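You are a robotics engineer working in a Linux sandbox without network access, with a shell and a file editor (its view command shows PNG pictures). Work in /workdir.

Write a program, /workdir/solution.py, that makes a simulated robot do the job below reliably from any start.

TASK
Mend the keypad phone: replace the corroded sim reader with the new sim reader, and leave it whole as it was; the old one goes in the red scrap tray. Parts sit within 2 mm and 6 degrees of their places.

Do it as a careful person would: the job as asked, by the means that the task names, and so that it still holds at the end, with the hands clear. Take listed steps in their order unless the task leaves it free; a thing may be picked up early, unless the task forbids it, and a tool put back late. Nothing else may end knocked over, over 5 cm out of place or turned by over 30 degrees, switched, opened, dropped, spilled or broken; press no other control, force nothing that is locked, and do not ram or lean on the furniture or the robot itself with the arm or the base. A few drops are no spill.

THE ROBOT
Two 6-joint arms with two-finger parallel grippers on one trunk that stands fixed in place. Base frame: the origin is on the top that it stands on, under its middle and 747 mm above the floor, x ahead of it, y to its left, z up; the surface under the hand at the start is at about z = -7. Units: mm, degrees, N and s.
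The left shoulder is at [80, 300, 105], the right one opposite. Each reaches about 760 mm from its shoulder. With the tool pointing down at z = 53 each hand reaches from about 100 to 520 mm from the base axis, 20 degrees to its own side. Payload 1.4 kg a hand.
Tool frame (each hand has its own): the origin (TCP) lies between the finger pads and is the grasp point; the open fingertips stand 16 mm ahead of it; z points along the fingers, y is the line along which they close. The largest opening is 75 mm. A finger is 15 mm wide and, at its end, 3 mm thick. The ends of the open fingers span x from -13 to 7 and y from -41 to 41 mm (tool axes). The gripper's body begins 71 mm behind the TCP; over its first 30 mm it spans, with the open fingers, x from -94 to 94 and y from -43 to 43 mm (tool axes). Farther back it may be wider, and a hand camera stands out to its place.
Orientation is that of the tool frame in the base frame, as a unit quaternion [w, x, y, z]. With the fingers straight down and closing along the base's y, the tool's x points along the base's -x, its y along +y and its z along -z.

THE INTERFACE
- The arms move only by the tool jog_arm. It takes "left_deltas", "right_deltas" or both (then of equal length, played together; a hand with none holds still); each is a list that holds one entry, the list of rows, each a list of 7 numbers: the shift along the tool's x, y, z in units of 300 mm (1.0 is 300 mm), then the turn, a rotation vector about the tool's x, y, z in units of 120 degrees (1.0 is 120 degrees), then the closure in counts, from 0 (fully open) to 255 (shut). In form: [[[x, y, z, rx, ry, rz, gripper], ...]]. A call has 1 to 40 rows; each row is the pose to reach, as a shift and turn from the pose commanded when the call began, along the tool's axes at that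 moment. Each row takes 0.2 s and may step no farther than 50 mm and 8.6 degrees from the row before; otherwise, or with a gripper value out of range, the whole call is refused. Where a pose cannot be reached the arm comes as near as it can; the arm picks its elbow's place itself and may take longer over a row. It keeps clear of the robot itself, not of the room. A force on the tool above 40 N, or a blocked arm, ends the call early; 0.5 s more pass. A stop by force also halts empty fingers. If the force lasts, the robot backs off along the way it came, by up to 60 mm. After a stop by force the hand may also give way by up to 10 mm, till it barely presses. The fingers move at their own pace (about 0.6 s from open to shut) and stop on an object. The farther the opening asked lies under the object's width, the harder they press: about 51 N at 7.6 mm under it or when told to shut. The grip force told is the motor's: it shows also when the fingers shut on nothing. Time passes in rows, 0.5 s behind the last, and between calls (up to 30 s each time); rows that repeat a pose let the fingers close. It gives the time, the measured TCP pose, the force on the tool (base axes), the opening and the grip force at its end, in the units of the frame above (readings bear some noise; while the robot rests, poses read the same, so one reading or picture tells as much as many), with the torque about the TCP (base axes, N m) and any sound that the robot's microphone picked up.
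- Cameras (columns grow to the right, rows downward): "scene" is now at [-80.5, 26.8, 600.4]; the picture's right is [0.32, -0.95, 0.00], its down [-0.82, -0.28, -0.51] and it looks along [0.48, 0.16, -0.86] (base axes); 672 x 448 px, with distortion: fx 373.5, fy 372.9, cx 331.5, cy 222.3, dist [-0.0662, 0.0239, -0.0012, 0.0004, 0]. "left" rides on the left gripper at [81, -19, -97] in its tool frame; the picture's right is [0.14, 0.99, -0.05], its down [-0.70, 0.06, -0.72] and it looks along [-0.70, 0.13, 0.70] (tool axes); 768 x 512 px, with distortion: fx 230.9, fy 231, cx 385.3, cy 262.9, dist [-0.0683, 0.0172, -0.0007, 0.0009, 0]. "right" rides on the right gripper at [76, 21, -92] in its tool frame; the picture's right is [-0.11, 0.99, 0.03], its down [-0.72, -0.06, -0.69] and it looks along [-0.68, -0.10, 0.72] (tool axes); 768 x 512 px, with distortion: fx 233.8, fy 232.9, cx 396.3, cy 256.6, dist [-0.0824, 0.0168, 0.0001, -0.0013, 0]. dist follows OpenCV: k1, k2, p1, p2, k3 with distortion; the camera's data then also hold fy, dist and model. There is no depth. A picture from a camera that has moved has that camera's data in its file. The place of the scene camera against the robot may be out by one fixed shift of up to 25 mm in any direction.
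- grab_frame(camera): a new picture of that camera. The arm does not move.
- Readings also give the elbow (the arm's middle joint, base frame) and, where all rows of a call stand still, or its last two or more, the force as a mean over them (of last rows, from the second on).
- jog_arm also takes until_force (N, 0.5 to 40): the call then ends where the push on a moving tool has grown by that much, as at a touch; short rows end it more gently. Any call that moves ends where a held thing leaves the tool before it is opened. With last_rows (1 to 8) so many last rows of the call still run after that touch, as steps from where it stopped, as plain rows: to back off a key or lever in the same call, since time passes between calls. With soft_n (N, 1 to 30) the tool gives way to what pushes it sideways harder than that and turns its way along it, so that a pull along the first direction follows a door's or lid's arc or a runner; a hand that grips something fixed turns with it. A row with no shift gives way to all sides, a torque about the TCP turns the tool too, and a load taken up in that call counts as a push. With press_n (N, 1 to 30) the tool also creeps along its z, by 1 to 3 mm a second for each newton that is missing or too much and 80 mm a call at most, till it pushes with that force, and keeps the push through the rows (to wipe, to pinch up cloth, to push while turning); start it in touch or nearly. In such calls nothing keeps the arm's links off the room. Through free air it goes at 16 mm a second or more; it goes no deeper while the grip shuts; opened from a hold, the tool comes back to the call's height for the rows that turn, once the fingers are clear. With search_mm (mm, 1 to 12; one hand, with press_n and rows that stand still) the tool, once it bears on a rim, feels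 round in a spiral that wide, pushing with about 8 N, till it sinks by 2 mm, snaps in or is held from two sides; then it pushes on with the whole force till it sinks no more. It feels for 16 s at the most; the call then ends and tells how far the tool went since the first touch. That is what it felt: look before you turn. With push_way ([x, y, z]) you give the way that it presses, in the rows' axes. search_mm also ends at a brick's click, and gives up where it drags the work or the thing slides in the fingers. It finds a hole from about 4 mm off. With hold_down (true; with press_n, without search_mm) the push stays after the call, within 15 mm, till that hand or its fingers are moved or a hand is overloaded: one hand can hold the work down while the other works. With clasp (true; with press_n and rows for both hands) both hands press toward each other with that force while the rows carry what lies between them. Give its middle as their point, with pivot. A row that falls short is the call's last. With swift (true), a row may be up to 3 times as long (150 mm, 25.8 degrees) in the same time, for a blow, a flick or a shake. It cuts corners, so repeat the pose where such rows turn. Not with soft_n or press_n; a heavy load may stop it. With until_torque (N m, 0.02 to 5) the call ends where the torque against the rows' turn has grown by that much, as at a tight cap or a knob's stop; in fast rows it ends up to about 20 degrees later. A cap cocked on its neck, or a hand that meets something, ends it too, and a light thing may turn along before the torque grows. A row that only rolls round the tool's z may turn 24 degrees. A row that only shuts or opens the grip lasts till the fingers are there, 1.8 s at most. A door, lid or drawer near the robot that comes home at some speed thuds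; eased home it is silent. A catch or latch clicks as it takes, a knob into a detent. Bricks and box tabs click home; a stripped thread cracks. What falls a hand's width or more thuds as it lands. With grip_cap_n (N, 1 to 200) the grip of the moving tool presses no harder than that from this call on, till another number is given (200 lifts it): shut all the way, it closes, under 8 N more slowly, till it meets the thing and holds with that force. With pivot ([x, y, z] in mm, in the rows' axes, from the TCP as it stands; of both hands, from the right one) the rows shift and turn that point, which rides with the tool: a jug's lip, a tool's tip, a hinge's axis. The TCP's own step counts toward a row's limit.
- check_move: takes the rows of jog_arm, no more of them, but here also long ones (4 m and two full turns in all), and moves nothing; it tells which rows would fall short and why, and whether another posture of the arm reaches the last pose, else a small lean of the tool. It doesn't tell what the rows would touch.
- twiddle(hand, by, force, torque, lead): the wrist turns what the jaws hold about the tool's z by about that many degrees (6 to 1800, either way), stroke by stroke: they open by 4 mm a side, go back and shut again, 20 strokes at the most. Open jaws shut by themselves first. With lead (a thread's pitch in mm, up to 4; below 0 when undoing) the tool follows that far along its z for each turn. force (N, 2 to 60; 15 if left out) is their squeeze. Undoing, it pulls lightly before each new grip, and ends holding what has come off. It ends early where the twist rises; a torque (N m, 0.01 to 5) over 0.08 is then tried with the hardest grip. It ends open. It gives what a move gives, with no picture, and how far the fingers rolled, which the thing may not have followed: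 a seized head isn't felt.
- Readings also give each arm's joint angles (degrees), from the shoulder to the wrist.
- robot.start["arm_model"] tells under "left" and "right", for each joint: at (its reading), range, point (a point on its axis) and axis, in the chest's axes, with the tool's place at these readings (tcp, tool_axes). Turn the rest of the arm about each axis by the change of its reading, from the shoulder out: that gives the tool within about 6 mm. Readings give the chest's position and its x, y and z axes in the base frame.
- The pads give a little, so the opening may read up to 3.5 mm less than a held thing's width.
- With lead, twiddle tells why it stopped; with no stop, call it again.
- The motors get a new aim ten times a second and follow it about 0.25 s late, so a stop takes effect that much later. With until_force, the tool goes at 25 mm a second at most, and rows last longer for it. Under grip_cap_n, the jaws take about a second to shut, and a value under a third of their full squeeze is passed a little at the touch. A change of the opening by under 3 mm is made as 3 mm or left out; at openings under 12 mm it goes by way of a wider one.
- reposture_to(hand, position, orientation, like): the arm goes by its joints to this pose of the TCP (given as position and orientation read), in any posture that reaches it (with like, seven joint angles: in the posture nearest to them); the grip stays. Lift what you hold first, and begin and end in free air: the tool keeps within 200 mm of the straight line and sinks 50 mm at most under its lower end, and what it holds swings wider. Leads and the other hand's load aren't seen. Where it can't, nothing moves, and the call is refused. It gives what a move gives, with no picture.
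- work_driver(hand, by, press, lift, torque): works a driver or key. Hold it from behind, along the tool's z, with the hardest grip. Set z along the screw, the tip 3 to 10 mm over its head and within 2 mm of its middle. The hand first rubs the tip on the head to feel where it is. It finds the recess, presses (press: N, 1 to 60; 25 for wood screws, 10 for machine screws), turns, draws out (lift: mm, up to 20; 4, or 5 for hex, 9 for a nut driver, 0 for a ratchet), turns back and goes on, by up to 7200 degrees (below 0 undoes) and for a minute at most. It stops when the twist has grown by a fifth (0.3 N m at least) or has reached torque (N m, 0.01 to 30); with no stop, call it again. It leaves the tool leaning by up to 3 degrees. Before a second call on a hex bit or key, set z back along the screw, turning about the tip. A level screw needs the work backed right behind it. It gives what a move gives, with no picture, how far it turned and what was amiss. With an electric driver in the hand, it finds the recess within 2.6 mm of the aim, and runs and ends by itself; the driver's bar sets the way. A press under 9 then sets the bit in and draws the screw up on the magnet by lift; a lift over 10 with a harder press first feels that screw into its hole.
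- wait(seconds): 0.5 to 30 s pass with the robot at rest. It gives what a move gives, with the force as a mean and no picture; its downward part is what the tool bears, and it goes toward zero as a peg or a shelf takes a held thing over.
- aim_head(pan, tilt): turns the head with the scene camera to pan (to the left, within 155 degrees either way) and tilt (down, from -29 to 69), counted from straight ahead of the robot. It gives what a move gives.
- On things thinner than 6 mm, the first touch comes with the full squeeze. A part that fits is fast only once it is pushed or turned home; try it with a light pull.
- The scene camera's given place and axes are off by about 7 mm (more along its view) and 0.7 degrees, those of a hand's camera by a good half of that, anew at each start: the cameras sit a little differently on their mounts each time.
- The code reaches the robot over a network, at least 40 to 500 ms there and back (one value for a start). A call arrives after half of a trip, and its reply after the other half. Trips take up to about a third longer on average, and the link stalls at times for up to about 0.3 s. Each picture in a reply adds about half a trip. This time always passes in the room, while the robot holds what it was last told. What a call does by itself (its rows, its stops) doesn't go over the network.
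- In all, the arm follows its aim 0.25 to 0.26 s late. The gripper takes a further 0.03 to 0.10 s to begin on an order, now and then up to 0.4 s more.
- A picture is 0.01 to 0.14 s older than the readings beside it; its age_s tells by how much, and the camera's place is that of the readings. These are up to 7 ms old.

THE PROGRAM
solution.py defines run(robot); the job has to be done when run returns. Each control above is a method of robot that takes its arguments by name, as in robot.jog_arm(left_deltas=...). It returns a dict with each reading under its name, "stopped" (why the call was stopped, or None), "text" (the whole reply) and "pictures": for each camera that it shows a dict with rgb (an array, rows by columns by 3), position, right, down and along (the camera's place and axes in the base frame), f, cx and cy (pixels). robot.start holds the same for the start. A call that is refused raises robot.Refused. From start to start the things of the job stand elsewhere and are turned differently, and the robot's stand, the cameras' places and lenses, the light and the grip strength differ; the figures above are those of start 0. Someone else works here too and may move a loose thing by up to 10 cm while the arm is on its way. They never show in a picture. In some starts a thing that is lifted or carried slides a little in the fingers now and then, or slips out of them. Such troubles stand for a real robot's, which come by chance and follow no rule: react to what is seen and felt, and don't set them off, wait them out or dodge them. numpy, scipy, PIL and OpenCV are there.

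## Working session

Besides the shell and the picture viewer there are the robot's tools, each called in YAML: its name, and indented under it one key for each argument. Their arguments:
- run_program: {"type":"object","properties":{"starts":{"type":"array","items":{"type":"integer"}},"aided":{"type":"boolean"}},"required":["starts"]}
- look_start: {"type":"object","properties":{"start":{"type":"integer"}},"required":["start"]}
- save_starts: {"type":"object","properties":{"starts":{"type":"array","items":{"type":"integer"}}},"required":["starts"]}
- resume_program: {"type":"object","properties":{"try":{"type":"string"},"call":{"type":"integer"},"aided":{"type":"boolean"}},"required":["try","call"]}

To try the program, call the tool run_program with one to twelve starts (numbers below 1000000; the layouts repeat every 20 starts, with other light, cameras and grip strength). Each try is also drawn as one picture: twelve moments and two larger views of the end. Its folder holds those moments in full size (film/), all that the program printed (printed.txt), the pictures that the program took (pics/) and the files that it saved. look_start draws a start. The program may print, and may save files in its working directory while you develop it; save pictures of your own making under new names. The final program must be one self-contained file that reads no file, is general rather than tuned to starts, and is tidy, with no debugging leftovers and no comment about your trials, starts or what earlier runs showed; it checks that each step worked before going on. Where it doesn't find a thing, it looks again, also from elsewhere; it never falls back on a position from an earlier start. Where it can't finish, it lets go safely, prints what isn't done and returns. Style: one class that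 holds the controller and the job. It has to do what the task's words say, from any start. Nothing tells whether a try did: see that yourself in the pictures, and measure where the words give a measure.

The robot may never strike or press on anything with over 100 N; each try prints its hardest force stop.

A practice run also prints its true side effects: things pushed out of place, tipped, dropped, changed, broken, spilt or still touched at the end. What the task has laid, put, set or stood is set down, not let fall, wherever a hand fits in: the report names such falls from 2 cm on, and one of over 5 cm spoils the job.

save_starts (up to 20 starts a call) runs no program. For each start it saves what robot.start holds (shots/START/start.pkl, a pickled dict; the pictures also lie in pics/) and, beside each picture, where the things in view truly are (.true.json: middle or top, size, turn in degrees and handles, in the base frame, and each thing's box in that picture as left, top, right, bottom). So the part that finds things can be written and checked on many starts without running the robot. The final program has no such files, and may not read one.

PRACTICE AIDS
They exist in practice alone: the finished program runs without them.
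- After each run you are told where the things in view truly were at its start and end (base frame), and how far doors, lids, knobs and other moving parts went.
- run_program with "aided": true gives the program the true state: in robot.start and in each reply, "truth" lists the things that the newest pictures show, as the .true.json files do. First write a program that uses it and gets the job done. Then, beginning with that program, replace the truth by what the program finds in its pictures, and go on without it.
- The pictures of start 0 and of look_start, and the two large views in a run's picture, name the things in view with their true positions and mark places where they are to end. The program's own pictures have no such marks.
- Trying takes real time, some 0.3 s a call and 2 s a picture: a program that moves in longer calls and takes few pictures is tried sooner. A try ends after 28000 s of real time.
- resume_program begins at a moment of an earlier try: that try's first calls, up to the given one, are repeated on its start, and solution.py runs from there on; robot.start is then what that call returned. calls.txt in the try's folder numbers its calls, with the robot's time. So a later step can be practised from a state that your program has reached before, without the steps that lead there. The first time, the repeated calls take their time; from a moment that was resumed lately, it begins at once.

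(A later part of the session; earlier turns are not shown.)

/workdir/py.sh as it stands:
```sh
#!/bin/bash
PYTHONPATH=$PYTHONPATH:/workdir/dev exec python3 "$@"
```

run_program:
  starts: [200,204,208,212,214,221,223,226,229,233,237,239]
  aided: true

```text
start 200: the program ran to its end; ended at 1272 s after 734 calls; force stops 0; side effects: kp cover is still touched; picture: runs/016_start200/film.png
truly, at the start (base frame, mm): new sim reader middle [251.0, 226.0, 10.0], turned -65.0 degrees; teal back cover middle [303.0, 101.0, 26.0], turned -83.0 degrees; scrap top [335.0, -83.0, -3.0], turned -83.0 degrees; spares rest middle [231.0, 267.0, 0.0], turned -65.0 degrees; red scrap tray middle [335.0, -83.0, 5.0], turned -83.0 degrees; leaflet middle [589.0, 5.0, 136.0], turned -82.0 degrees
truly, at the end (base frame, mm): new sim reader middle [251.0, 226.0, 10.0], turned -65.0 degrees; white battery middle [290.0, 99.0, 27.0], turned -83.0 degrees; teal back cover middle [143.0, 386.0, 93.0], turned 62.0 degrees; scrap top [335.0, -83.0, -3.0], turned -83.0 degrees; spares rest middle [231.0, 267.0, 0.0], turned -65.0 degrees; red scrap tray middle [335.0, -83.0, 5.0], turned -83.0 degrees; power bank lid middle [418.0, -797.0, 10.0], turned -83.0 degrees; purple cell middle [288.0, -837.0, 29.0], turned -82.0 degrees; lid rest middle [418.0, -797.0, 0.0], turned -83.0 degrees; purple cell middle [237.0, -843.0, 29.0], turned -94.0 degrees
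Trying the cover again: test drop.
Trying the cover again: the cover is not where it seemed.
Trying the cover again: the cover was not found.
Trying the cover again: the cover was not found.
Trying the cover again: the cover was not found.
Trying the cover again: the cover was not found.
Stopped: the cover was not found. Not done: take the cover off, take the battery out, scrap the old reader, fit the new reader, put the battery back, put the cover back.

start 204: the program ran to its end; ended at 1100 s after 721 calls; force stops 0; side effects: none; picture: runs/016_start204/film.png
truly, at the start (base frame, mm): new sim reader middle [307.0, 210.0, 17.0], turned -87.0 degrees; teal back cover middle [284.0, 14.0, 32.0], turned -120.0 degrees; scrap top [192.0, -140.0, 2.0], turned -120.0 degrees; spares rest middle [305.0, 256.0, 6.0], turned -87.0 degrees; red scrap tray middle [192.0, -140.0, 11.0], turned -120.0 degrees; leaflet middle [534.0, 4.0, 125.0], turned -119.0 degrees
truly, at the end (base frame, mm): teal back cover middle [284.0, 14.0, 32.0], turned -120.0 degrees; corroded sim reader middle [174.0, -150.0, 4.0], turned 119.0 degrees; scrap top [174.0, -163.0, 2.0], turned -118.0 degrees; red scrap tray middle [174.0, -163.0, 11.0], turned -118.0 degrees; leaflet middle [534.0, 4.0, 125.0], turned -119.0 degrees; spares rest middle [305.0, 256.0, 6.0], turned -87.0 degrees
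Trying the old reader again: test drop.
Trying the old reader again: the fingers got no hold of the old reader.
Trying the old reader again: the fingers got no hold of the old reader.
Trying the old reader again: the fingers got no hold of the old reader.
Trying the old reader again: the fingers got no hold of the old reader.
Trying the old reader again: the fingers got no hold of the old reader.
Trying the battery again: test drop.
The phone is mended.

start 208: the program ran to its end; ended at 823 s after 571 calls; force stops 0; side effects: none; picture: runs/016_start208/film.png
truly, at the start (base frame, mm): new sim reader middle [236.0, 86.0, 17.0], turned -55.0 degrees; teal back cover middle [302.0, -21.0, 32.0], turned -81.0 degrees; scrap top [278.0, -128.0, 3.0], turned -179.0 degrees; red scrap tray middle [278.0, -128.0, 11.0], turned -179.0 degrees; leaflet middle [508.0, 50.0, 125.0], turned -92.0 degrees; spares rest middle [209.0, 126.0, 7.0], turned -55.0 degrees
truly, at the end (base frame, mm): new sim reader middle [273.0, 26.0, 1.0], turned -70.0 degrees; white battery middle [127.0, 5.0, 1.0], turned -82.0 degrees; teal back cover middle [112.0, -89.0, 5.0], turned -82.0 degrees; corroded sim reader middle [274.0, -118.0, 5.0], turned -61.0 degrees; scrap top [278.0, -129.0, 3.0], turned -179.0 degrees; spares rest middle [209.0, 126.0, 7.0], turned -55.0 degrees; red scrap tray middle [278.0, -129.0, 11.0], turned -179.0 degrees; leaflet middle [508.0, 50.0, 125.0], turned -92.0 degrees
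Trying the cover again: test drop.
Trying the new reader again: test drop.
Trying the new reader again: the fingers got no hold of the new reader.
Trying the new reader again: the fingers got no hold of the new reader.
Trying the new reader again: the fingers got no hold of the new reader.
Trying the new reader again: the fingers got no hold of the new reader.
Trying the new reader again: the fingers got no hold of the new reader.
Stopped: the fingers got no hold of the new reader. Not done: fit the new reader, put the battery back, put the cover back.

start 212: the program ran to its end; ended at 617 s after 377 calls; force stops 0; side effects: none; picture: runs/016_start212/film.png
truly, at the start (base frame, mm): new sim reader middle [263.0, 142.0, 9.0], turned -92.0 degrees; teal back cover middle [307.0, -3.0, 25.0], turned -76.0 degrees; scrap top [365.0, -181.0, -6.0], turned -63.0 degrees; red scrap tray middle [365.0, -181.0, 2.0], turned -63.0 degrees; spares rest middle [265.0, 184.0, -1.0], turned -92.0 degrees; leaflet middle [575.0, 50.0, 114.0], turned -80.0 degrees
truly, at the end (base frame, mm): teal back cover middle [307.0, -3.0, 25.0], turned -75.0 degrees; corroded sim reader middle [360.0, -171.0, -4.0], turned -60.0 degrees; scrap top [365.0, -181.0, -6.0], turned -63.0 degrees; red scrap tray middle [365.0, -181.0, 2.0], turned -63.0 degrees; spares rest middle [265.0, 184.0, -1.0], turned -92.0 degrees; leaflet middle [575.0, 50.0, 114.0], turned -80.0 degrees
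Trying the old reader again: test drop.
Trying the new reader again: test drop.
The phone is mended.

start 214: the program ran to its end; ended at 579 s after 383 calls; force stops 0; side effects: none; picture: runs/016_start214/film.png
truly, at the start (base frame, mm): new sim reader middle [253.0, 172.0, 9.0], turned -81.0 degrees; teal back cover middle [340.0, -12.0, 24.0], turned -99.0 degrees; scrap top [319.0, -193.0, -5.0], turned -92.0 degrees; red scrap tray middle [319.0, -193.0, 4.0], turned -92.0 degrees; spares rest middle [246.0, 216.0, -1.0], turned -81.0 degrees; leaflet middle [576.0, 11.0, 120.0], turned -113.0 degrees
truly, at the end (base frame, mm): teal back cover middle [340.0, -12.0, 24.0], turned -98.0 degrees; corroded sim reader middle [314.0, -179.0, -3.0], turned -60.0 degrees; scrap top [319.0, -193.0, -5.0], turned -92.0 degrees; red scrap tray middle [319.0, -193.0, 4.0], turned -92.0 degrees; leaflet middle [576.0, 11.0, 120.0], turned -113.0 degrees; spares rest middle [246.0, 216.0, -1.0], turned -81.0 degrees
Trying the new reader again: test drop.
Trying the battery again: test drop.
The phone is mended.

start 221: the program ran to its end; ended at 536 s after 329 calls; force stops 0; side effects: none; picture: runs/016_start221/film.png
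truly, at the start (base frame, mm): new sim reader middle [253.0, 248.0, 11.0], turned -115.0 degrees; teal back cover middle [296.0, 79.0, 25.0], turned -101.0 degrees; scrap top [270.0, -122.0, -3.0], turned -100.0 degrees; spares rest middle [273.0, 292.0, 1.0], turned -115.0 degrees; red scrap tray middle [270.0, -122.0, 5.0], turned -100.0 degrees; leaflet middle [527.0, 70.0, 123.0], turned -99.0 degrees
truly, at the end (base frame, mm): teal back cover middle [296.0, 79.0, 25.0], turned -101.0 degrees; corroded sim reader middle [265.0, -105.0, -1.0], turned -91.0 degrees; scrap top [270.0, -122.0, -3.0], turned -100.0 degrees; leaflet middle [527.0, 70.0, 123.0], turned -99.0 degrees; red scrap tray middle [270.0, -122.0, 5.0], turned -100.0 degrees; spares rest middle [273.0, 292.0, 1.0], turned -115.0 degrees; power bank lid middle [123.0, -810.0, 10.0], turned -101.0 degrees; lid rest middle [123.0, -810.0, 0.0], turned -101.0 degrees
Trying the new reader again: test drop.
Trying the battery again: test drop.
The phone is mended.

start 223: the program ran to its end; ended at 624 s after 409 calls; force stops 0; side effects: none; picture: runs/016_start223/film.png
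truly, at the start (base frame, mm): new sim reader middle [320.0, 186.0, 12.0], turned -81.0 degrees; teal back cover middle [242.0, 7.0, 26.0], turned -97.0 degrees; scrap top [230.0, -178.0, -2.0], turned -99.0 degrees; spares rest middle [313.0, 229.0, 2.0], turned -81.0 degrees; leaflet middle [505.0, -76.0, 134.0], turned -96.0 degrees; red scrap tray middle [230.0, -178.0, 7.0], turned -99.0 degrees
truly, at the end (base frame, mm): teal back cover middle [242.0, 7.0, 26.0], turned -97.0 degrees; corroded sim reader middle [229.0, -171.0, 0.0], turned -61.0 degrees; scrap top [230.0, -178.0, -2.0], turned -99.0 degrees; red scrap tray middle [230.0, -178.0, 7.0], turned -99.0 degrees; spares rest middle [313.0, 230.0, 2.0], turned -81.0 degrees; leaflet middle [505.0, -76.0, 134.0], turned -96.0 degrees
Trying the new reader again: test drop.
Trying the cover again: stopped in row 10 (left hand): the held thing left the tool; the commanded pose is now the measured one.
The phone is mended.

start 226: the program ran to its end; ended at 350 s after 254 calls; force stops 0; side effects: none; picture: runs/016_start226/film.png
truly, at the start (base frame, mm): teal back cover middle [222.0, 214.0, 25.0], turned -88.0 degrees; scrap top [241.0, 23.0, -3.0], turned -81.0 degrees; leaflet middle [477.0, 215.0, 125.0], turned -90.0 degrees; red scrap tray middle [241.0, 23.0, 5.0], turned -81.0 degrees; spares rest middle [219.0, 439.0, 1.0], turned -100.0 degrees; power bank lid middle [260.0, -690.0, 11.0], turned -88.0 degrees; lid rest middle [260.0, -690.0, 1.0], turned -88.0 degrees
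truly, at the end (base frame, mm): new sim reader middle [211.0, 346.0, -5.0], turned -96.0 degrees; white battery middle [123.0, -52.0, -5.0], turned -89.0 degrees; teal back cover middle [97.0, 119.0, -1.0], turned -88.0 degrees; corroded sim reader middle [235.0, 41.0, -1.0], turned -90.0 degrees; scrap top [241.0, 23.0, -3.0], turned -81.0 degrees; spares rest middle [219.0, 439.0, 1.0], turned -100.0 degrees; power bank lid middle [260.0, -690.0, 11.0], turned -88.0 degrees; lid rest middle [260.0, -690.0, 1.0], turned -88.0 degrees; leaflet middle [477.0, 215.0, 125.0], turned -90.0 degrees; purple cell middle [127.0, -715.0, 30.0], turned -88.0 degrees; red scrap tray middle [241.0, 23.0, 5.0], turned -81.0 degrees; purple cell middle [128.0, -763.0, 30.0], turned -89.0 degrees; cell stand middle [103.0, -788.0, 2.0], turned -88.0 degrees; silver sleeve middle [265.0, -840.0, 31.0], turned -88.0 degrees
Trying the cover again: test drop.
Trying the new reader again: test drop.
Trying the new reader again: the new reader is out of reach.
Trying the new reader again: the new reader is out of reach.
Trying the new reader again: the new reader is out of reach.
Trying the new reader again: the new reader is out of reach.
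Trying the new reader again: the new reader is out of reach.
Stopped: the new reader is out of reach. Not done: fit the new reader, put the battery back, put the cover back.

start 229: the program ran to its end; ended at 647 s after 382 calls; force stops 0; side effects: none; picture: runs/016_start229/film.png
truly, at the start (base frame, mm): new sim reader middle [169.0, 89.0, 14.0], turned -62.0 degrees; teal back cover middle [305.0, -40.0, 29.0], turned -77.0 degrees; scrap top [359.0, -227.0, 1.0], turned -72.0 degrees; red scrap tray middle [359.0, -227.0, 9.0], turned -72.0 degrees; leaflet middle [563.0, 68.0, 129.0], turned -79.0 degrees; spares rest middle [147.0, 130.0, 5.0], turned -62.0 degrees
truly, at the end (base frame, mm): teal back cover middle [305.0, -40.0, 29.0], turned -77.0 degrees; corroded sim reader middle [351.0, -210.0, 3.0], turned -61.0 degrees; scrap top [359.0, -227.0, 1.0], turned -72.0 degrees; red scrap tray middle [359.0, -227.0, 9.0], turned -72.0 degrees; spares rest middle [147.0, 130.0, 5.0], turned -62.0 degrees; leaflet middle [563.0, 68.0, 129.0], turned -79.0 degrees
Trying the new reader again: test drop.
Trying the battery again: test drop.
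The phone is mended.

start 233: the program ran to its end; ended at 403 s after 315 calls; force stops 0; side effects: none; picture: runs/016_start233/film.png
truly, at the start (base frame, mm): new sim reader middle [241.0, 395.0, 14.0], turned -48.0 degrees; teal back cover middle [175.0, 186.0, 31.0], turned -76.0 degrees; scrap top [226.0, 3.0, 0.0], turned -77.0 degrees; spares rest middle [211.0, 428.0, 4.0], turned -48.0 degrees; leaflet middle [439.0, 115.0, 122.0], turned -68.0 degrees; red scrap tray middle [226.0, 3.0, 8.0], turned -77.0 degrees; power bank lid middle [393.0, -692.0, 13.0], turned -76.0 degrees; lid rest middle [393.0, -692.0, 3.0], turned -76.0 degrees
truly, at the end (base frame, mm): new sim reader middle [161.0, 183.0, 27.0], turned -76.0 degrees; white battery middle [103.0, 72.0, -1.0], turned 103.0 degrees; teal back cover middle [92.0, -86.0, 2.0], turned -76.0 degrees; corroded sim reader middle [221.0, 16.0, 2.0], turned -89.0 degrees; scrap top [226.0, 3.0, 0.0], turned -77.0 degrees; red scrap tray middle [226.0, 3.0, 8.0], turned -77.0 degrees; power bank lid middle [393.0, -692.0, 13.0], turned -76.0 degrees; lid rest middle [393.0, -692.0, 3.0], turned -76.0 degrees; leaflet middle [439.0, 115.0, 122.0], turned -68.0 degrees; purple cell middle [268.0, -745.0, 33.0], turned -68.0 degrees; purple cell middle [218.0, -758.0, 33.0], turned -80.0 degrees; purple cell middle [279.0, -791.0, 33.0], turned -57.0 degrees; spares rest middle [211.0, 428.0, 4.0], turned -48.0 degrees; purple cell middle [229.0, -803.0, 33.0], turned -72.0 degrees; cell stand middle [260.0, -821.0, 5.0], turned -76.0 degrees; purple cell middle [290.0, -837.0, 33.0], turned -60.0 degrees
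Trying the new reader again: test drop.
Trying the battery again: test drop.
Trying the battery again: the phone is out of reach.
Trying the battery again: the phone is out of reach.
Trying the battery again: the phone is out of reach.
Trying the battery again: the phone is out of reach.
Trying the battery again: the phone is out of reach.
Stopped: the phone is out of reach. Not done: put the battery back, put the cover back.

start 237: the program ran to its end; ended at 542 s after 356 calls; force stops 0; side effects: kp cover is still touched; picture: runs/016_start237/film.png
truly, at the start (base frame, mm): new sim reader middle [284.0, 261.0, 11.0], turned -85.0 degrees; teal back cover middle [211.0, 100.0, 26.0], turned -97.0 degrees; scrap top [204.0, -85.0, -2.0], turned -107.0 degrees; spares rest middle [280.0, 304.0, 2.0], turned -85.0 degrees; leaflet middle [468.0, 140.0, 134.0], turned -95.0 degrees; red scrap tray middle [204.0, -85.0, 6.0], turned -107.0 degrees
truly, at the end (base frame, mm): new sim reader middle [284.0, 261.0, 11.0], turned -85.0 degrees; white battery middle [198.0, 101.0, 28.0], turned -97.0 degrees; teal back cover middle [229.0, 335.0, 101.0], turned 86.0 degrees; scrap top [204.0, -85.0, -2.0], turned -107.0 degrees; spares rest middle [280.0, 304.0, 2.0], turned -85.0 degrees; leaflet middle [468.0, 140.0, 134.0], turned -95.0 degrees; red scrap tray middle [204.0, -85.0, 6.0], turned -107.0 degrees; power bank lid middle [105.0, -799.0, 13.0], turned -97.0 degrees; lid rest middle [105.0, -799.0, 2.0], turned -97.0 degrees
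Trying the cover again: test drop.
Trying the cover again: the cover is not where it seemed.
Trying the cover again: the cover was not found.
Trying the cover again: the cover was not found.
Trying the cover again: the cover was not found.
Trying the cover again: the cover was not found.
Stopped: the cover was not found. Not done: take the cover off, take the battery out, scrap the old reader, fit the new reader, put the battery back, put the cover back.

start 239: the program ran to its end; ended at 567 s after 416 calls; force stops 0; side effects: none; picture: runs/016_start239/film.png
truly, at the start (base frame, mm): new sim reader middle [338.0, 165.0, 9.0], turned -81.0 degrees; teal back cover middle [266.0, 55.0, 24.0], turned -86.0 degrees; scrap top [293.0, -132.0, -5.0], turned -90.0 degrees; spares rest middle [331.0, 209.0, -1.0], turned -81.0 degrees; red scrap tray middle [293.0, -132.0, 4.0], turned -90.0 degrees; leaflet middle [557.0, 86.0, 135.0], turned -90.0 degrees
truly, at the end (base frame, mm): teal back cover middle [266.0, 55.0, 24.0], turned -86.0 degrees; corroded sim reader middle [292.0, -122.0, -3.0], turned -61.0 degrees; scrap top [293.0, -132.0, -5.0], turned -90.0 degrees; spares rest middle [331.0, 209.0, -1.0], turned -81.0 degrees; red scrap tray middle [293.0, -132.0, 4.0], turned -90.0 degrees; leaflet middle [557.0, 86.0, 135.0], turned -90.0 degrees
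Trying the cover again: test drop.
Trying the new reader again: the new reader does not sit in its seat.
Trying the battery again: test drop.
The phone is mended.
```

```bash
cd /workdir && cat n.sh; cat dev/pics.py; for r in 200 237; do echo == $r; grep -n "" runs/016_start$r/notes.txt | sed 's/| hand.*//' | awk '/DROP/{f=1} f{print; n++} n>14{exit}' | cut -c1-220; done
```

```text
#!/bin/bash
# n.sh run from to [pattern] ; H=1 keeps the hand pose
awk -v a=$2 -v b=$3 '$1>=a && $1<=b' /workdir/runs/$1/notes.txt | grep -vE "None ..stops so far" | grep -E "${4:-.}" | if [ -n "$H" ]; then sed 's/ t [0-9.]*$//'; else sed -E 's/ \| hand .* w ([0-9.]+) t .*/ w\1/'; fi | cut -c1-230
"""pics.py run i,j,k [half-size mm] : crops round the fingertips with the expected edges"""
from off import *
ims=[];lab=[];a=sys.argv[1:];size=float(a.pop()) if len(a)%2 else 45
for run,idx in zip(a[::2],a[1::2]):
    idx=range(*map(int,idx.split('-'))) if '-' in idx else [int(x) for x in idx.split(',')]
    for j in shots(run,idx):
        v=j.snap();pts=[]
        if os.environ.get('E'):
            if j.held:j.places[j.held]=j.hand@j.in_hand
            pts=[edge_pixels(v,j.edges(v,n,p),p)[0] for n,p in [('phone',np.eye(4)),*j.places.items()]]
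        h=v.focal[0]*size/135
        ims.append(draw(v,pts,crop=around(v,j.hand[:3,3]-(0,0,5),h),k=190/h,gain=1.3) if size else draw(v,pts,k=.62,gain=1.2));lab.append(f'{run[9:]}:{j.i} {j.tag}')
mont(ims,min(len(ims),5 if size else 4),'/workdir/v/a.png',labels=lab)
== 200
31:47 DROP cover 0.00 [9.42 -12.53 73.70 -5.80 -5.16 -0.25] 
32:49 TROUBLE cover test drop 
33:55 slack [0.45 0.31 0.96 0.67 0.74 0.42] [0.02 -0.02 0.14 -0.11 -0.22 0.10] 
34:59 phone 0.94 [0.39 -0.92 -0.02 0.00 0.01 0.01] 
35:59 recognise cover [0.00 0.00 0.00 0.00 0.00] [27.74 8.39 11.68 -1.47 -1.87 -179.60] 
36:63 phone 0.97 [0.21 -0.11 0.42 -0.23 0.05 -0.03] 
37:63 recognise cover [0.74 0.71 0.00 0.00 0.00] [14.13 -72.77 18.30 5.43 -3.11 11.62] 
38:67 phone 0.95 [0.55 0.36 -0.89 0.05 -0.02 0.06] 
39:67 recognise cover [1.09 0.00 0.00 0.00 0.00] [15.88 -76.00 10.13 0.33 -0.41 10.16] 
40:71 see cover 0.61 0.98 0.99 [14.28 -76.35 9.16 -0.87 -0.74 9.44] [-1.59 -0.34 -0.97 -1.17 -0.44 -0.72] 
41:80 TROUBLE cover the cover is not where it seemed 
42:85 see cover 0.17 0.17 0.97 [20.18 -76.93 7.65 -1.35 0.12 8.87] [5.89 -0.58 -1.51 -0.55 0.81 -0.59] 
43:89 recognise cover [0.53 0.47 0.34 0.31 0.00] [22.50 -54.07 5.18 -2.68 4.33 -178.95] 
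44:93 recognise cover [0.58 0.57 0.48 0.44 0.34] [50.25 -129.93 7.11 0.96 5.06 -179.02] 
45:97 phone 0.55 [-0.40 -0.16 0.70 0.07 -0.04 0.01] 
== 237
32:49 DROP cover 0.10 [-27.72 -6.23 51.77 -2.61 -2.49 -0.13] 
33:51 TROUBLE cover test drop 
34:58 slack [0.40 0.19 0.74 0.63 0.67 0.50] [0.15 -0.02 -0.07 0.08 -0.17 0.23] 
35:62 phone 0.97 [0.88 -0.25 -0.96 0.11 -0.10 0.07] 
36:62 recognise cover [0.79 0.73 0.57 0.39 0.00] [-28.73 -75.50 7.92 -5.10 -1.11 -4.15] 
37:66 phone 0.96 [-0.09 -0.41 0.40 -0.08 0.11 0.12] 
38:66 recognise cover [0.98 0.39 0.00 0.00 0.00] [-32.86 -75.99 5.22 -6.24 -1.83 -3.42] 
39:70 recognise cover [1.01 0.99 0.52 0.46 0.39] [-31.93 -74.63 10.70 1.26 2.23 -3.50] 
40:74 see cover 0.55 0.88 0.99 [-33.64 -76.13 10.93 0.97 2.02 -3.94] [-1.71 -1.50 0.23 -0.30 -0.20 -0.44] 
41:83 TROUBLE cover the cover is not where it seemed 
42:88 see cover 0.22 0.27 0.98 [-36.22 -71.26 15.59 2.17 1.05 -5.01] [-2.58 4.87 4.66 1.14 -1.00 -1.10] 
43:92 recognise cover [0.48 0.39 0.30 0.30 0.13] [-43.07 -66.31 45.26 5.13 3.36 1.74] 
44:96 recognise cover [0.63 0.48 0.36 0.00 0.00] [-44.51 -137.79 37.50 2.24 -2.40 0.80] 
45:100 phone 0.33 [0.00 0.00 0.00 0.00 0.00 0.00] 
46:100 recognise cover [0.60 0.41 0.32 0.27 0.00] [-38.43 -2.93 45.16 -1.80 -2.16 1.96] 
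```

```bash
cd /workdir && for r in 208 226 233; do echo == $r; tac runs/016_start$r/notes.txt | awk '{print} /DROP/{exit}' | tac | grep -v " phone " | head -24 | sed 's/F \[.*//' | cut -c1-230; done
```

```text
== 208
183 DROP new reader 0.58 [-28.39 51.13 44.89 0.12 -0.13 11.22] | hand [-28.39 51.13 44.89 0.12 -0.13 11.22] 
185 TROUBLE new reader test drop | hand [-28.22 50.99 45.03 0.10 -0.16 11.22] 
192 slack [0.50 0.56 0.97 0.51 0.72 0.62] [-0.03 -0.08 0.03 -0.20 -0.00 0.01] | hand [-7.57 38.01 58.16 1.52 2.29 11.18] 
196 recognise new reader [1.35 1.35 0.71 0.64 0.61] [-29.83 49.50 3.84 -0.48 -0.13 10.62] | hand [-44.01 50.50 61.01 -0.43 0.23 0.27] 
200 see new reader 1.00 1.35 0.00 [-29.02 49.69 2.35 -0.19 0.53 10.85] [0.80 0.19 -1.49 0.23 0.68 0.23] | hand [-30.70 49.53 17.07 0.17 0.34 10.17] 
206 top new reader 0.47 [-0.74 -1.26 0.47 -0.12 -0.30 -0.25] | hand [-29.51 48.31 2.83 -0.28 0.22 10.59] 
236 servo [0.40 -2.47 7.27 -1.31 -0.60 0.27] | hand [-28.91 47.11 7.64 -1.36 -0.47 11.12] 
244 see new reader 1.00 1.35 0.00 [-29.37 49.57 2.85 -0.68 0.87 10.62] [-0.06 -0.00 0.02 -0.52 0.29 -0.23] | hand [-28.04 49.10 16.47 0.18 0.27 10.79] 
249 slide new reader [24.25 14.00 0.00] | hand [-29.73 50.11 1.30 0.28 0.32 10.73] 
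250 slid new reader | hand [-7.35 65.68 -0.05 0.32 0.39 10.90] 
250 TROUBLE new reader the fingers got no hold of the new reader | hand [-7.35 65.68 -0.05 0.32 0.39 10.90] 
255 see new reader 0.12 0.07 0.00 [-1.38 67.46 7.73 0.04 -0.92 12.22] [3.74 3.89 2.48 0.12 -0.91 1.61] | hand [-5.77 63.21 19.07 -0.06 -0.24 10.45] 
259 recognise new reader [1.35 1.34 0.58 0.57 0.00] [-28.88 49.62 1.34 0.44 -0.67 11.02] | hand [-22.26 62.08 62.29 -0.34 0.12 -0.02] 
263 see new reader 1.00 1.35 0.00 [-29.33 49.66 2.76 -1.00 0.82 10.75] [-0.44 0.04 1.42 -1.57 1.35 -0.28] | hand [-26.75 49.75 15.19 0.08 0.29 11.29] 
269 top new reader 0.06 [0.02 -0.28 0.06 1.10 -0.74 0.02] | hand [-29.26 49.39 2.82 0.16 0.18 10.77] 
299 servo [2.80 -3.97 7.18 -1.42 -0.52 -0.40] | hand [-26.57 45.68 7.55 -1.47 -0.39 10.34] 
307 see new reader 1.00 1.35 0.00 [-29.40 49.60 2.82 -0.81 0.68 10.89] [-0.04 -0.05 0.00 0.21 -0.12 0.14] | hand [-29.40 50.31 16.08 0.18 0.26 10.62] 
312 slide new reader [24.25 14.00 0.00] | hand [-29.31 50.06 1.50 0.29 0.26 11.09] 
313 slid new reader | hand [-6.55 63.72 -0.76 0.13 0.47 11.34] 
313 TROUBLE new reader the fingers got no hold of the new reader | hand [-6.55 63.72 -0.76 0.13 0.47 11.34] 
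318 see new reader 0.13 0.12 0.00 [-2.62 69.32 4.07 -0.10 0.56 13.48] [2.53 5.72 -0.95 -0.15 0.55 2.60] | hand [-6.23 62.41 19.33 -0.14 -0.13 10.87] 
322 recognise new reader [1.34 1.34 0.74 0.60 0.00] [-29.00 49.70 2.88 1.47 -0.55 11.36] | hand [-18.83 64.02 61.23 -0.17 -0.20 0.20] 
326 see new reader 1.00 1.35 0.00 [-28.61 49.91 2.39 0.06 1.11 11.18] [0.39 0.21 -0.49 -1.57 1.52 -0.16] | hand [-28.58 50.98 15.96 0.24 0.18 10.78] 
335 top new reader 0.48 [1.47 1.59 0.48 0.61 -1.21 -0.07] | hand [-27.46 51.76 2.84 0.78 -0.03 11.10] 
== 226
222 DROP new reader 0.27 [-5.89 137.71 45.80 -0.27 0.50 -8.05] | hand [-5.89 137.71 45.80 -0.27 0.50 -8.05] 
224 TROUBLE new reader test drop | hand [-5.85 137.41 45.80 -0.28 0.52 -8.15] 
231 slack [0.39 0.10 0.71 0.49 0.51 0.77] [-0.25 -0.08 0.15 -0.12 0.20 -0.27] | hand [-10.10 107.91 57.25 -1.94 1.69 -8.54] 
235 recognise new reader [1.34 1.34 0.71 0.62 0.57] [-6.96 137.16 5.22 0.33 -1.60 -8.16] | hand [-20.85 135.34 62.04 -0.02 0.01 -0.20] 
237 ! shift/shift/pick/approach/travel/travel/route/can_follow None ["left hand would fall short: row 2 (row 2: the arm would meet the robot's body; short by 9.0 mm and 0.0 degrees; no clear posture reaches the last pose from here
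237 TROUBLE new reader the new reader is out of reach | hand [-20.85 135.35 62.04 -0.02 0.01 -0.21] 
240 ! shift/shift/pick/approach/travel/travel/route/can_follow None ["left hand would fall short: row 2 (row 2: the arm would meet the robot's body; short by 9.0 mm and 0.0 degrees; no clear posture reaches the last pose from here
240 TROUBLE new reader the new reader is out of reach | hand [-20.85 135.35 62.04 -0.02 0.01 -0.21] 
243 ! shift/shift/pick/approach/travel/travel/route/can_follow None ["left hand would fall short: row 2 (row 2: the arm would meet the robot's body; short by 9.0 mm and 0.0 degrees; no clear posture reaches the last pose from here
243 TROUBLE new reader the new reader is out of reach | hand [-20.85 135.35 62.04 -0.02 0.01 -0.21] 
246 ! shift/shift/pick/approach/travel/travel/route/can_follow None ["left hand would fall short: row 2 (row 2: the arm would meet the robot's body; short by 9.0 mm and 0.0 degrees; no clear posture reaches the last pose from here
246 TROUBLE new reader the new reader is out of reach | hand [-20.85 135.35 62.04 -0.02 0.01 -0.21] 
249 ! shift/shift/pick/approach/travel/travel/route/can_follow None ["left hand would fall short: row 2 (row 2: the arm would meet the robot's body; short by 9.0 mm and 0.0 degrees; no clear posture reaches the last pose from here
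249 TROUBLE new reader the new reader is out of reach | hand [-20.85 135.35 62.04 -0.02 0.01 -0.21] 
252 ! shift/shift/pick/approach/travel/travel/route/can_follow None ["left hand would fall short: row 2 (row 2: the arm would meet the robot's body; short by 9.0 mm and 0.0 degrees; no clear posture reaches the last pose from here
252 TROUBLE new reader the new reader is out of reach | hand [-20.85 135.35 62.04 -0.02 0.01 -0.21] 
== 233
258 DROP battery 0.63 [-44.39 -34.39 43.81 0.55 -0.97 -0.78] | hand [-44.39 -34.39 43.81 0.55 -0.97 -0.78] 
260 TROUBLE battery test drop | hand [-44.22 -34.29 43.77 0.57 -0.99 -0.75] 
267 slack [0.36 0.14 0.83 0.56 0.66 0.35] [-0.18 -0.16 -0.08 -0.00 -0.44 -0.02] | hand [-24.85 0.80 54.83 1.54 0.52 -0.95] 
271 recognise battery [1.11 1.11 0.90 0.73 0.73] [-48.40 -65.07 6.46 1.13 1.57 179.92] | hand [-56.19 -32.23 60.51 0.22 -0.13 0.19] 
275 see battery 0.72 1.05 0.00 [-47.39 -67.48 5.53 -1.09 -0.25 -179.88] [1.00 -2.41 -0.94 0.84 -0.02 0.18] | hand [-46.73 -65.04 21.12 -0.33 -0.17 0.09] 
285 top battery -2.12 [0.74 -1.33 -2.12 0.60 1.69 179.33] | hand [-48.17 -66.16 3.41 0.92 0.31 -0.55] 
291 servo [-0.88 -0.43 0.05 -0.01 -0.27 -0.03] | hand [-46.93 -67.61 -0.55 -0.01 -0.27 0.09] 
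292 grip battery 33.78 4 | hand [-47.04 -67.69 -0.46 -0.02 -0.23 0.09] 
293 hold [1.00 0.51 3.86 0.02 0.23 0.03] | hand [-47.04 -67.69 -0.46 -0.02 -0.23 0.09] 
293 held 0.64 [0.30 -0.43 4.42 -0.76 0.15 -179.59] free [-0.07 -0.53 4.97 -0.93 0.43 -179.48] | hand [-47.04 -67.69 -0.46 -0.02 -0.23 0.09] 
295 held 0.61 [0.28 -0.40 4.45 -0.21 0.26 -179.31] free [-0.14 -0.47 5.08 -0.34 0.90 -179.09] | hand [-46.66 -68.68 45.51 0.01 -0.16 -0.12] 
307 held 0.71 [0.30 -0.48 4.53 -0.84 0.39 -179.50] free [-0.11 -0.59 5.18 -0.84 0.84 -179.39] | hand [-98.34 -99.58 9.27 -0.09 -0.01 -0.61] 
311 parked [-98.57 -96.92 5.15 1.43 -3.80 179.88] | hand [-98.90 -96.27 0.64 2.17 0.39 -0.58] 
314 see battery 0.71 1.02 0.00 [-99.45 -96.67 5.79 1.31 -0.67 179.97] [-0.88 0.25 0.65 0.43 0.83 0.03] | hand [-99.13 -96.80 17.72 2.63 0.54 -0.65] 
```

```bash
cd /workdir && H=1 ./n.sh 016_start233 215 316 | grep -v " phone " | sed 's/F \[.*//' | cut -c1-200; grep "^237 !" runs/016_start226/notes.txt | cut -c1-900; ./py.sh dev/pics.py 016_start200 45-48,67-72,85 016_start237 44-50,70-75,88 0 2>&1 | tail -3;  ./py.sh dev/pics.py 016_start200 44,45,46,67,71,85 016_start237 45,46,47,70,74,88 75 2>&1 | tail -3
```

```text
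216 held 0.95 [-0.39 -0.24 2.09 0.12 -1.67 -0.11] free [0.77 0.07 0.51 0.53 -3.49 -0.44] | hand [-13.69 0.87 29.76 0.58 1.23 0.33] 
216 sunk new reader [-0.49 0.68 0.24 0.67 -0.46 0.18] | hand [-14.14 0.94 30.38 0.55 1.21 0.30] 
217 press 7 | hand [-14.23 1.05 30.25 0.62 1.27 0.30] 
219 held 0.87 [-0.47 -0.28 2.20 0.09 -1.99 -0.10] free [-0.28 -0.23 1.93 0.31 -3.31 -0.23] | hand [-14.31 0.97 30.27 0.60 1.29 0.30] 
219 pressed new reader False [-0.56 0.63 0.34 0.67 -0.76 0.27] | hand [-14.14 0.93 30.37 0.57 1.23 0.38] 
225 see new reader 0.94 1.28 0.00 [-14.60 0.23 32.60 -0.20 0.00 -0.28] [-0.04 -0.40 0.02 -0.20 0.00 -0.55] | hand [-13.92 1.91 45.37 0.43 0.05 -0.04] 
234 top new reader -0.26 [-0.52 1.58 -0.26 0.83 0.25 -0.63] | hand [-15.11 1.81 32.33 0.64 0.25 -0.91] 
235 fitted new reader False 0.55 [-0.44 0.27 0.11 -0.20 0.00 -0.28] | hand [-13.00 -0.31 36.24 -0.93 -1.16 -0.91] 
239 see battery 0.89 1.39 0.06 [-98.76 -94.52 4.64 0.38 1.27 0.04] [0.79 -0.41 -0.42 -0.04 -0.22 -0.32] | hand [-99.64 -92.52 17.44 0.36 0.12 0.21] 
246 top battery -0.09 [0.40 0.18 -0.09 -0.38 -1.49 0.06] | hand [-98.37 -94.34 4.53 0.00 -0.23 0.10] 
252 servo [0.23 -0.06 0.03 0.50 -0.23 -0.25] | hand [-98.47 -94.57 0.57 0.50 -0.23 -0.21] 
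253 grip battery 33.78 4 | hand [-98.47 -94.45 0.48 0.52 -0.23 -0.30] 
254 hold [-0.21 -0.02 4.06 -0.52 0.23 0.35] | hand [-98.47 -94.45 0.48 0.52 -0.23 -0.30] 
254 held 0.86 [-0.56 -0.21 3.77 -0.32 1.35 0.58] free [-0.43 -0.15 3.60 -0.56 1.22 0.58] | hand [-98.47 -94.45 0.48 0.52 -0.23 -0.30] 
256 held 0.76 [-0.53 -0.24 4.02 -0.22 1.14 0.88] free [-0.62 -0.26 4.16 -0.28 1.25 0.93] | hand [-98.84 -92.14 44.58 1.28 -0.10 -0.54] 
258 DROP battery 0.63 [-44.39 -34.39 43.81 0.55 -0.97 -0.78] | hand [-44.39 -34.39 43.81 0.55 -0.97 -0.78] 
260 TROUBLE battery test drop | hand [-44.22 -34.29 43.77 0.57 -0.99 -0.75] 
267 slack [0.36 0.14 0.83 0.56 0.66 0.35] [-0.18 -0.16 -0.08 -0.00 -0.44 -0.02] | hand [-24.85 0.80 54.83 1.54 0.52 -0.95] 
271 recognise battery [1.11 1.11 0.90 0.73 0.73] [-48.40 -65.07 6.46 1.13 1.57 179.92] | hand [-56.19 -32.23 60.51 0.22 -0.13 0.19] 
275 see battery 0.72 1.05 0.00 [-47.39 -67.48 5.53 -1.09 -0.25 -179.88] [1.00 -2.41 -0.94 0.84 -0.02 0.18] | hand [-46.73 -65.04 21.12 -0.33 -0.17 0.09] 
285 top battery -2.12 [0.74 -1.33 -2.12 0.60 1.69 179.33] | hand [-48.17 -66.16 3.41 0.92 0.31 -0.55] 
291 servo [-0.88 -0.43 0.05 -0.01 -0.27 -0.03] | hand [-46.93 -67.61 -0.55 -0.01 -0.27 0.09] 
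292 grip battery 33.78 4 | hand [-47.04 -67.69 -0.46 -0.02 -0.23 0.09] 
293 hold [1.00 0.51 3.86 0.02 0.23 0.03] | hand [-47.04 -67.69 -0.46 -0.02 -0.23 0.09] 
293 held 0.64 [0.30 -0.43 4.42 -0.76 0.15 -179.59] free [-0.07 -0.53 4.97 -0.93 0.43 -179.48] | hand [-47.04 -67.69 -0.46 -0.02 -0.23 0.09] 
295 held 0.61 [0.28 -0.40 4.45 -0.21 0.26 -179.31] free [-0.14 -0.47 5.08 -0.34 0.90 -179.09] | hand [-46.66 -68.68 45.51 0.01 -0.16 -0.12] 
307 held 0.71 [0.30 -0.48 4.53 -0.84 0.39 -179.50] free [-0.11 -0.59 5.18 -0.84 0.84 -179.39] | hand [-98.34 -99.58 9.27 -0.09 -0.01 -0.61] 
311 parked [-98.57 -96.92 5.15 1.43 -3.80 179.88] | hand [-98.90 -96.27 0.64 2.17 0.39 -0.58] 
314 see battery 0.71 1.02 0.00 [-99.45 -96.67 5.79 1.31 -0.67 179.97] [-0.88 0.25 0.65 0.43 0.83 0.03] | hand [-99.13 -96.80 17.72 2.63 0.54 -0.65] 
237 ! shift/shift/pick/approach/travel/travel/route/can_follow None ["left hand would fall short: row 2 (row 2: the arm would meet the robot's body; short by 9.0 mm and 0.0 degrees; no clear posture reaches the last pose from here; it does with the tool turned by [-15.0, 2.0, -1.0] degrees about the base axes)"]
    idx=range(*map(int,idx.split('-'))) if '-' in idx else [int(x) for x in idx.split(',')]
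        ~~~~~^^^^^^^^^^^^^^^^^^^^^^^^^^
ValueError: invalid literal for int() with base 10: '48,67'
```

View /workdir/v/a.png

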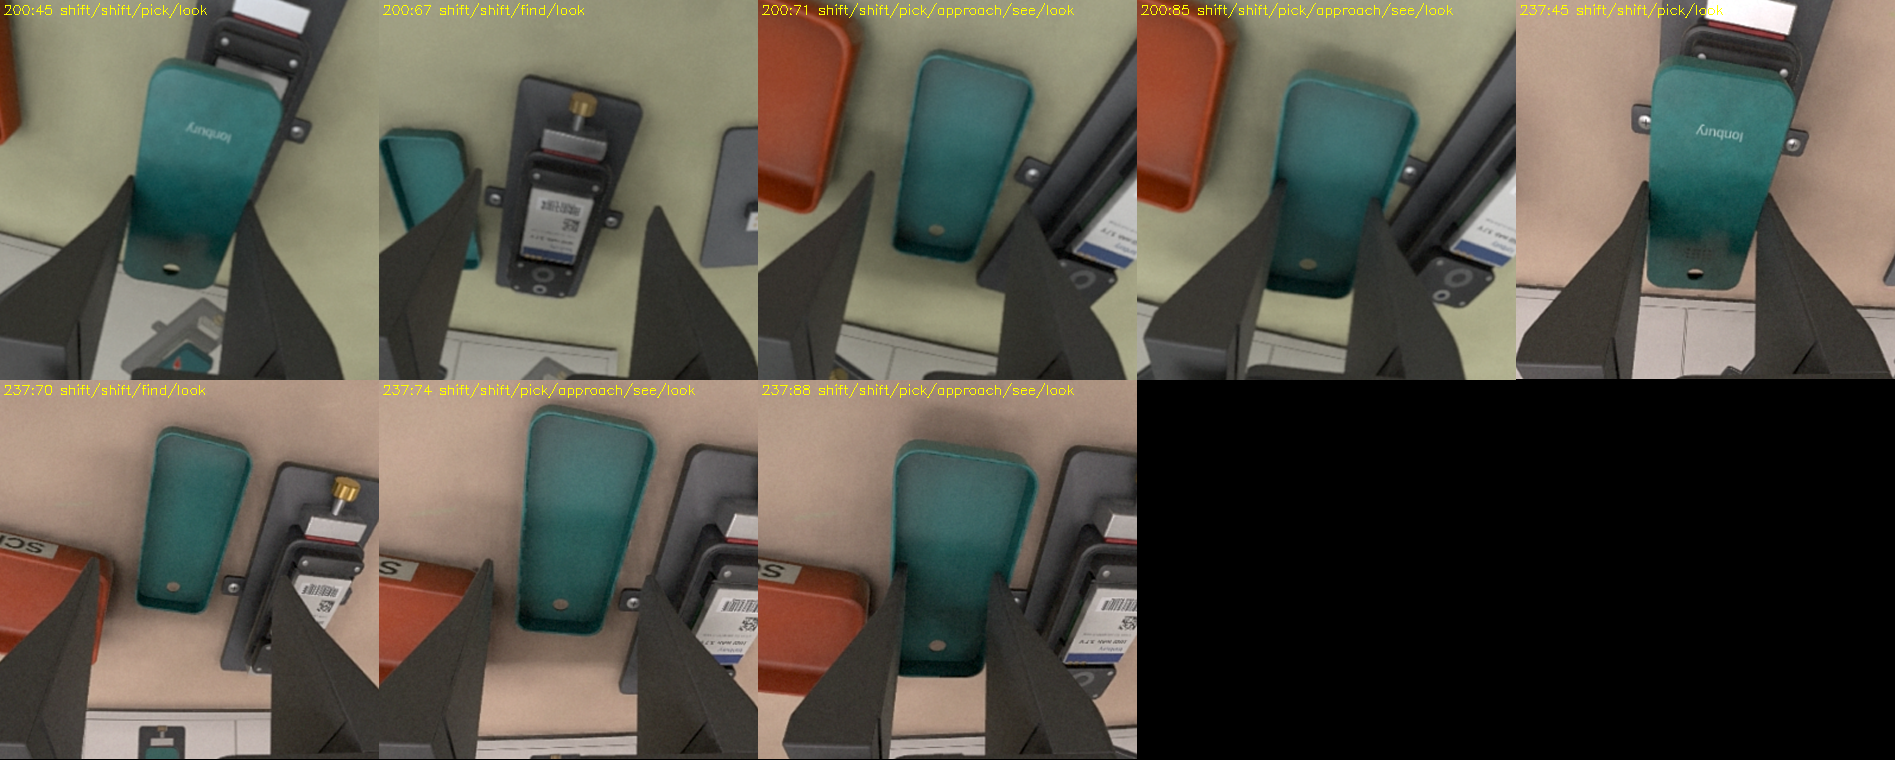

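```bash
cd /workdir && grep -H "TROUBLE" runs/01[0-6]_*/notes.txt | grep -E "left the tool|slipped" | sed 's/F \[.*\] w/w/; s/runs\///; s/\/notes.txt//; s/; the commanded.*one//' | cut -c1-220; ls -d runs/01[0-6]_* | wc -l; ./py.sh dev/pics.py 016_start233 256,271,275 016_start208 196,200 60 2>&1 | tail -3
```

```text
010_start3:101 TROUBLE battery the battery slipped out of the fingers | hand [-10.22 -6.63 47.73 -1.78 -1.00 0.06] w 11.70 t 139.40
010_start6:133 TROUBLE old reader the old reader slipped out of the fingers | hand [-12.16 -0.75 32.37 -0.35 -0.32 0.20] w 0.00 t 210.60
010_start6:166 TROUBLE old reader the old reader slipped out of the fingers | hand [-8.13 -4.35 36.31 -0.88 -0.97 0.03] w 0.50 t 264.10
012_start15:260 TROUBLE cover the cover slipped out of the fingers | hand [0.22 0.37 45.49 0.04 0.04 0.25] w 0.00 t 371.20
012_start4:155 TROUBLE new reader stopped in row 3 (left hand): the held thing left the tool | hand [-76.58 183.77 43.56 0.07 0.05 33.18] w 0.00 t 220.80
014_start214:375 TROUBLE cover stopped in row 6 (left hand): the held thing left the tool | hand [-181.91 53.31 51.97 0.23 0.28 0.11] w 6.20 t 574.80
014_start214:406 TROUBLE cover stopped in row 12 (left hand): the held thing left the tool | hand [-16.05 4.57 53.49 -0.81 -1.17 -0.82] w 12.00 t 619.50
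016_start223:312 TROUBLE cover stopped in row 10 (left hand): the held thing left the tool | hand [-36.30 55.52 50.36 -0.58 -0.33 -0.11] w 17.30 t 467.40
67
```

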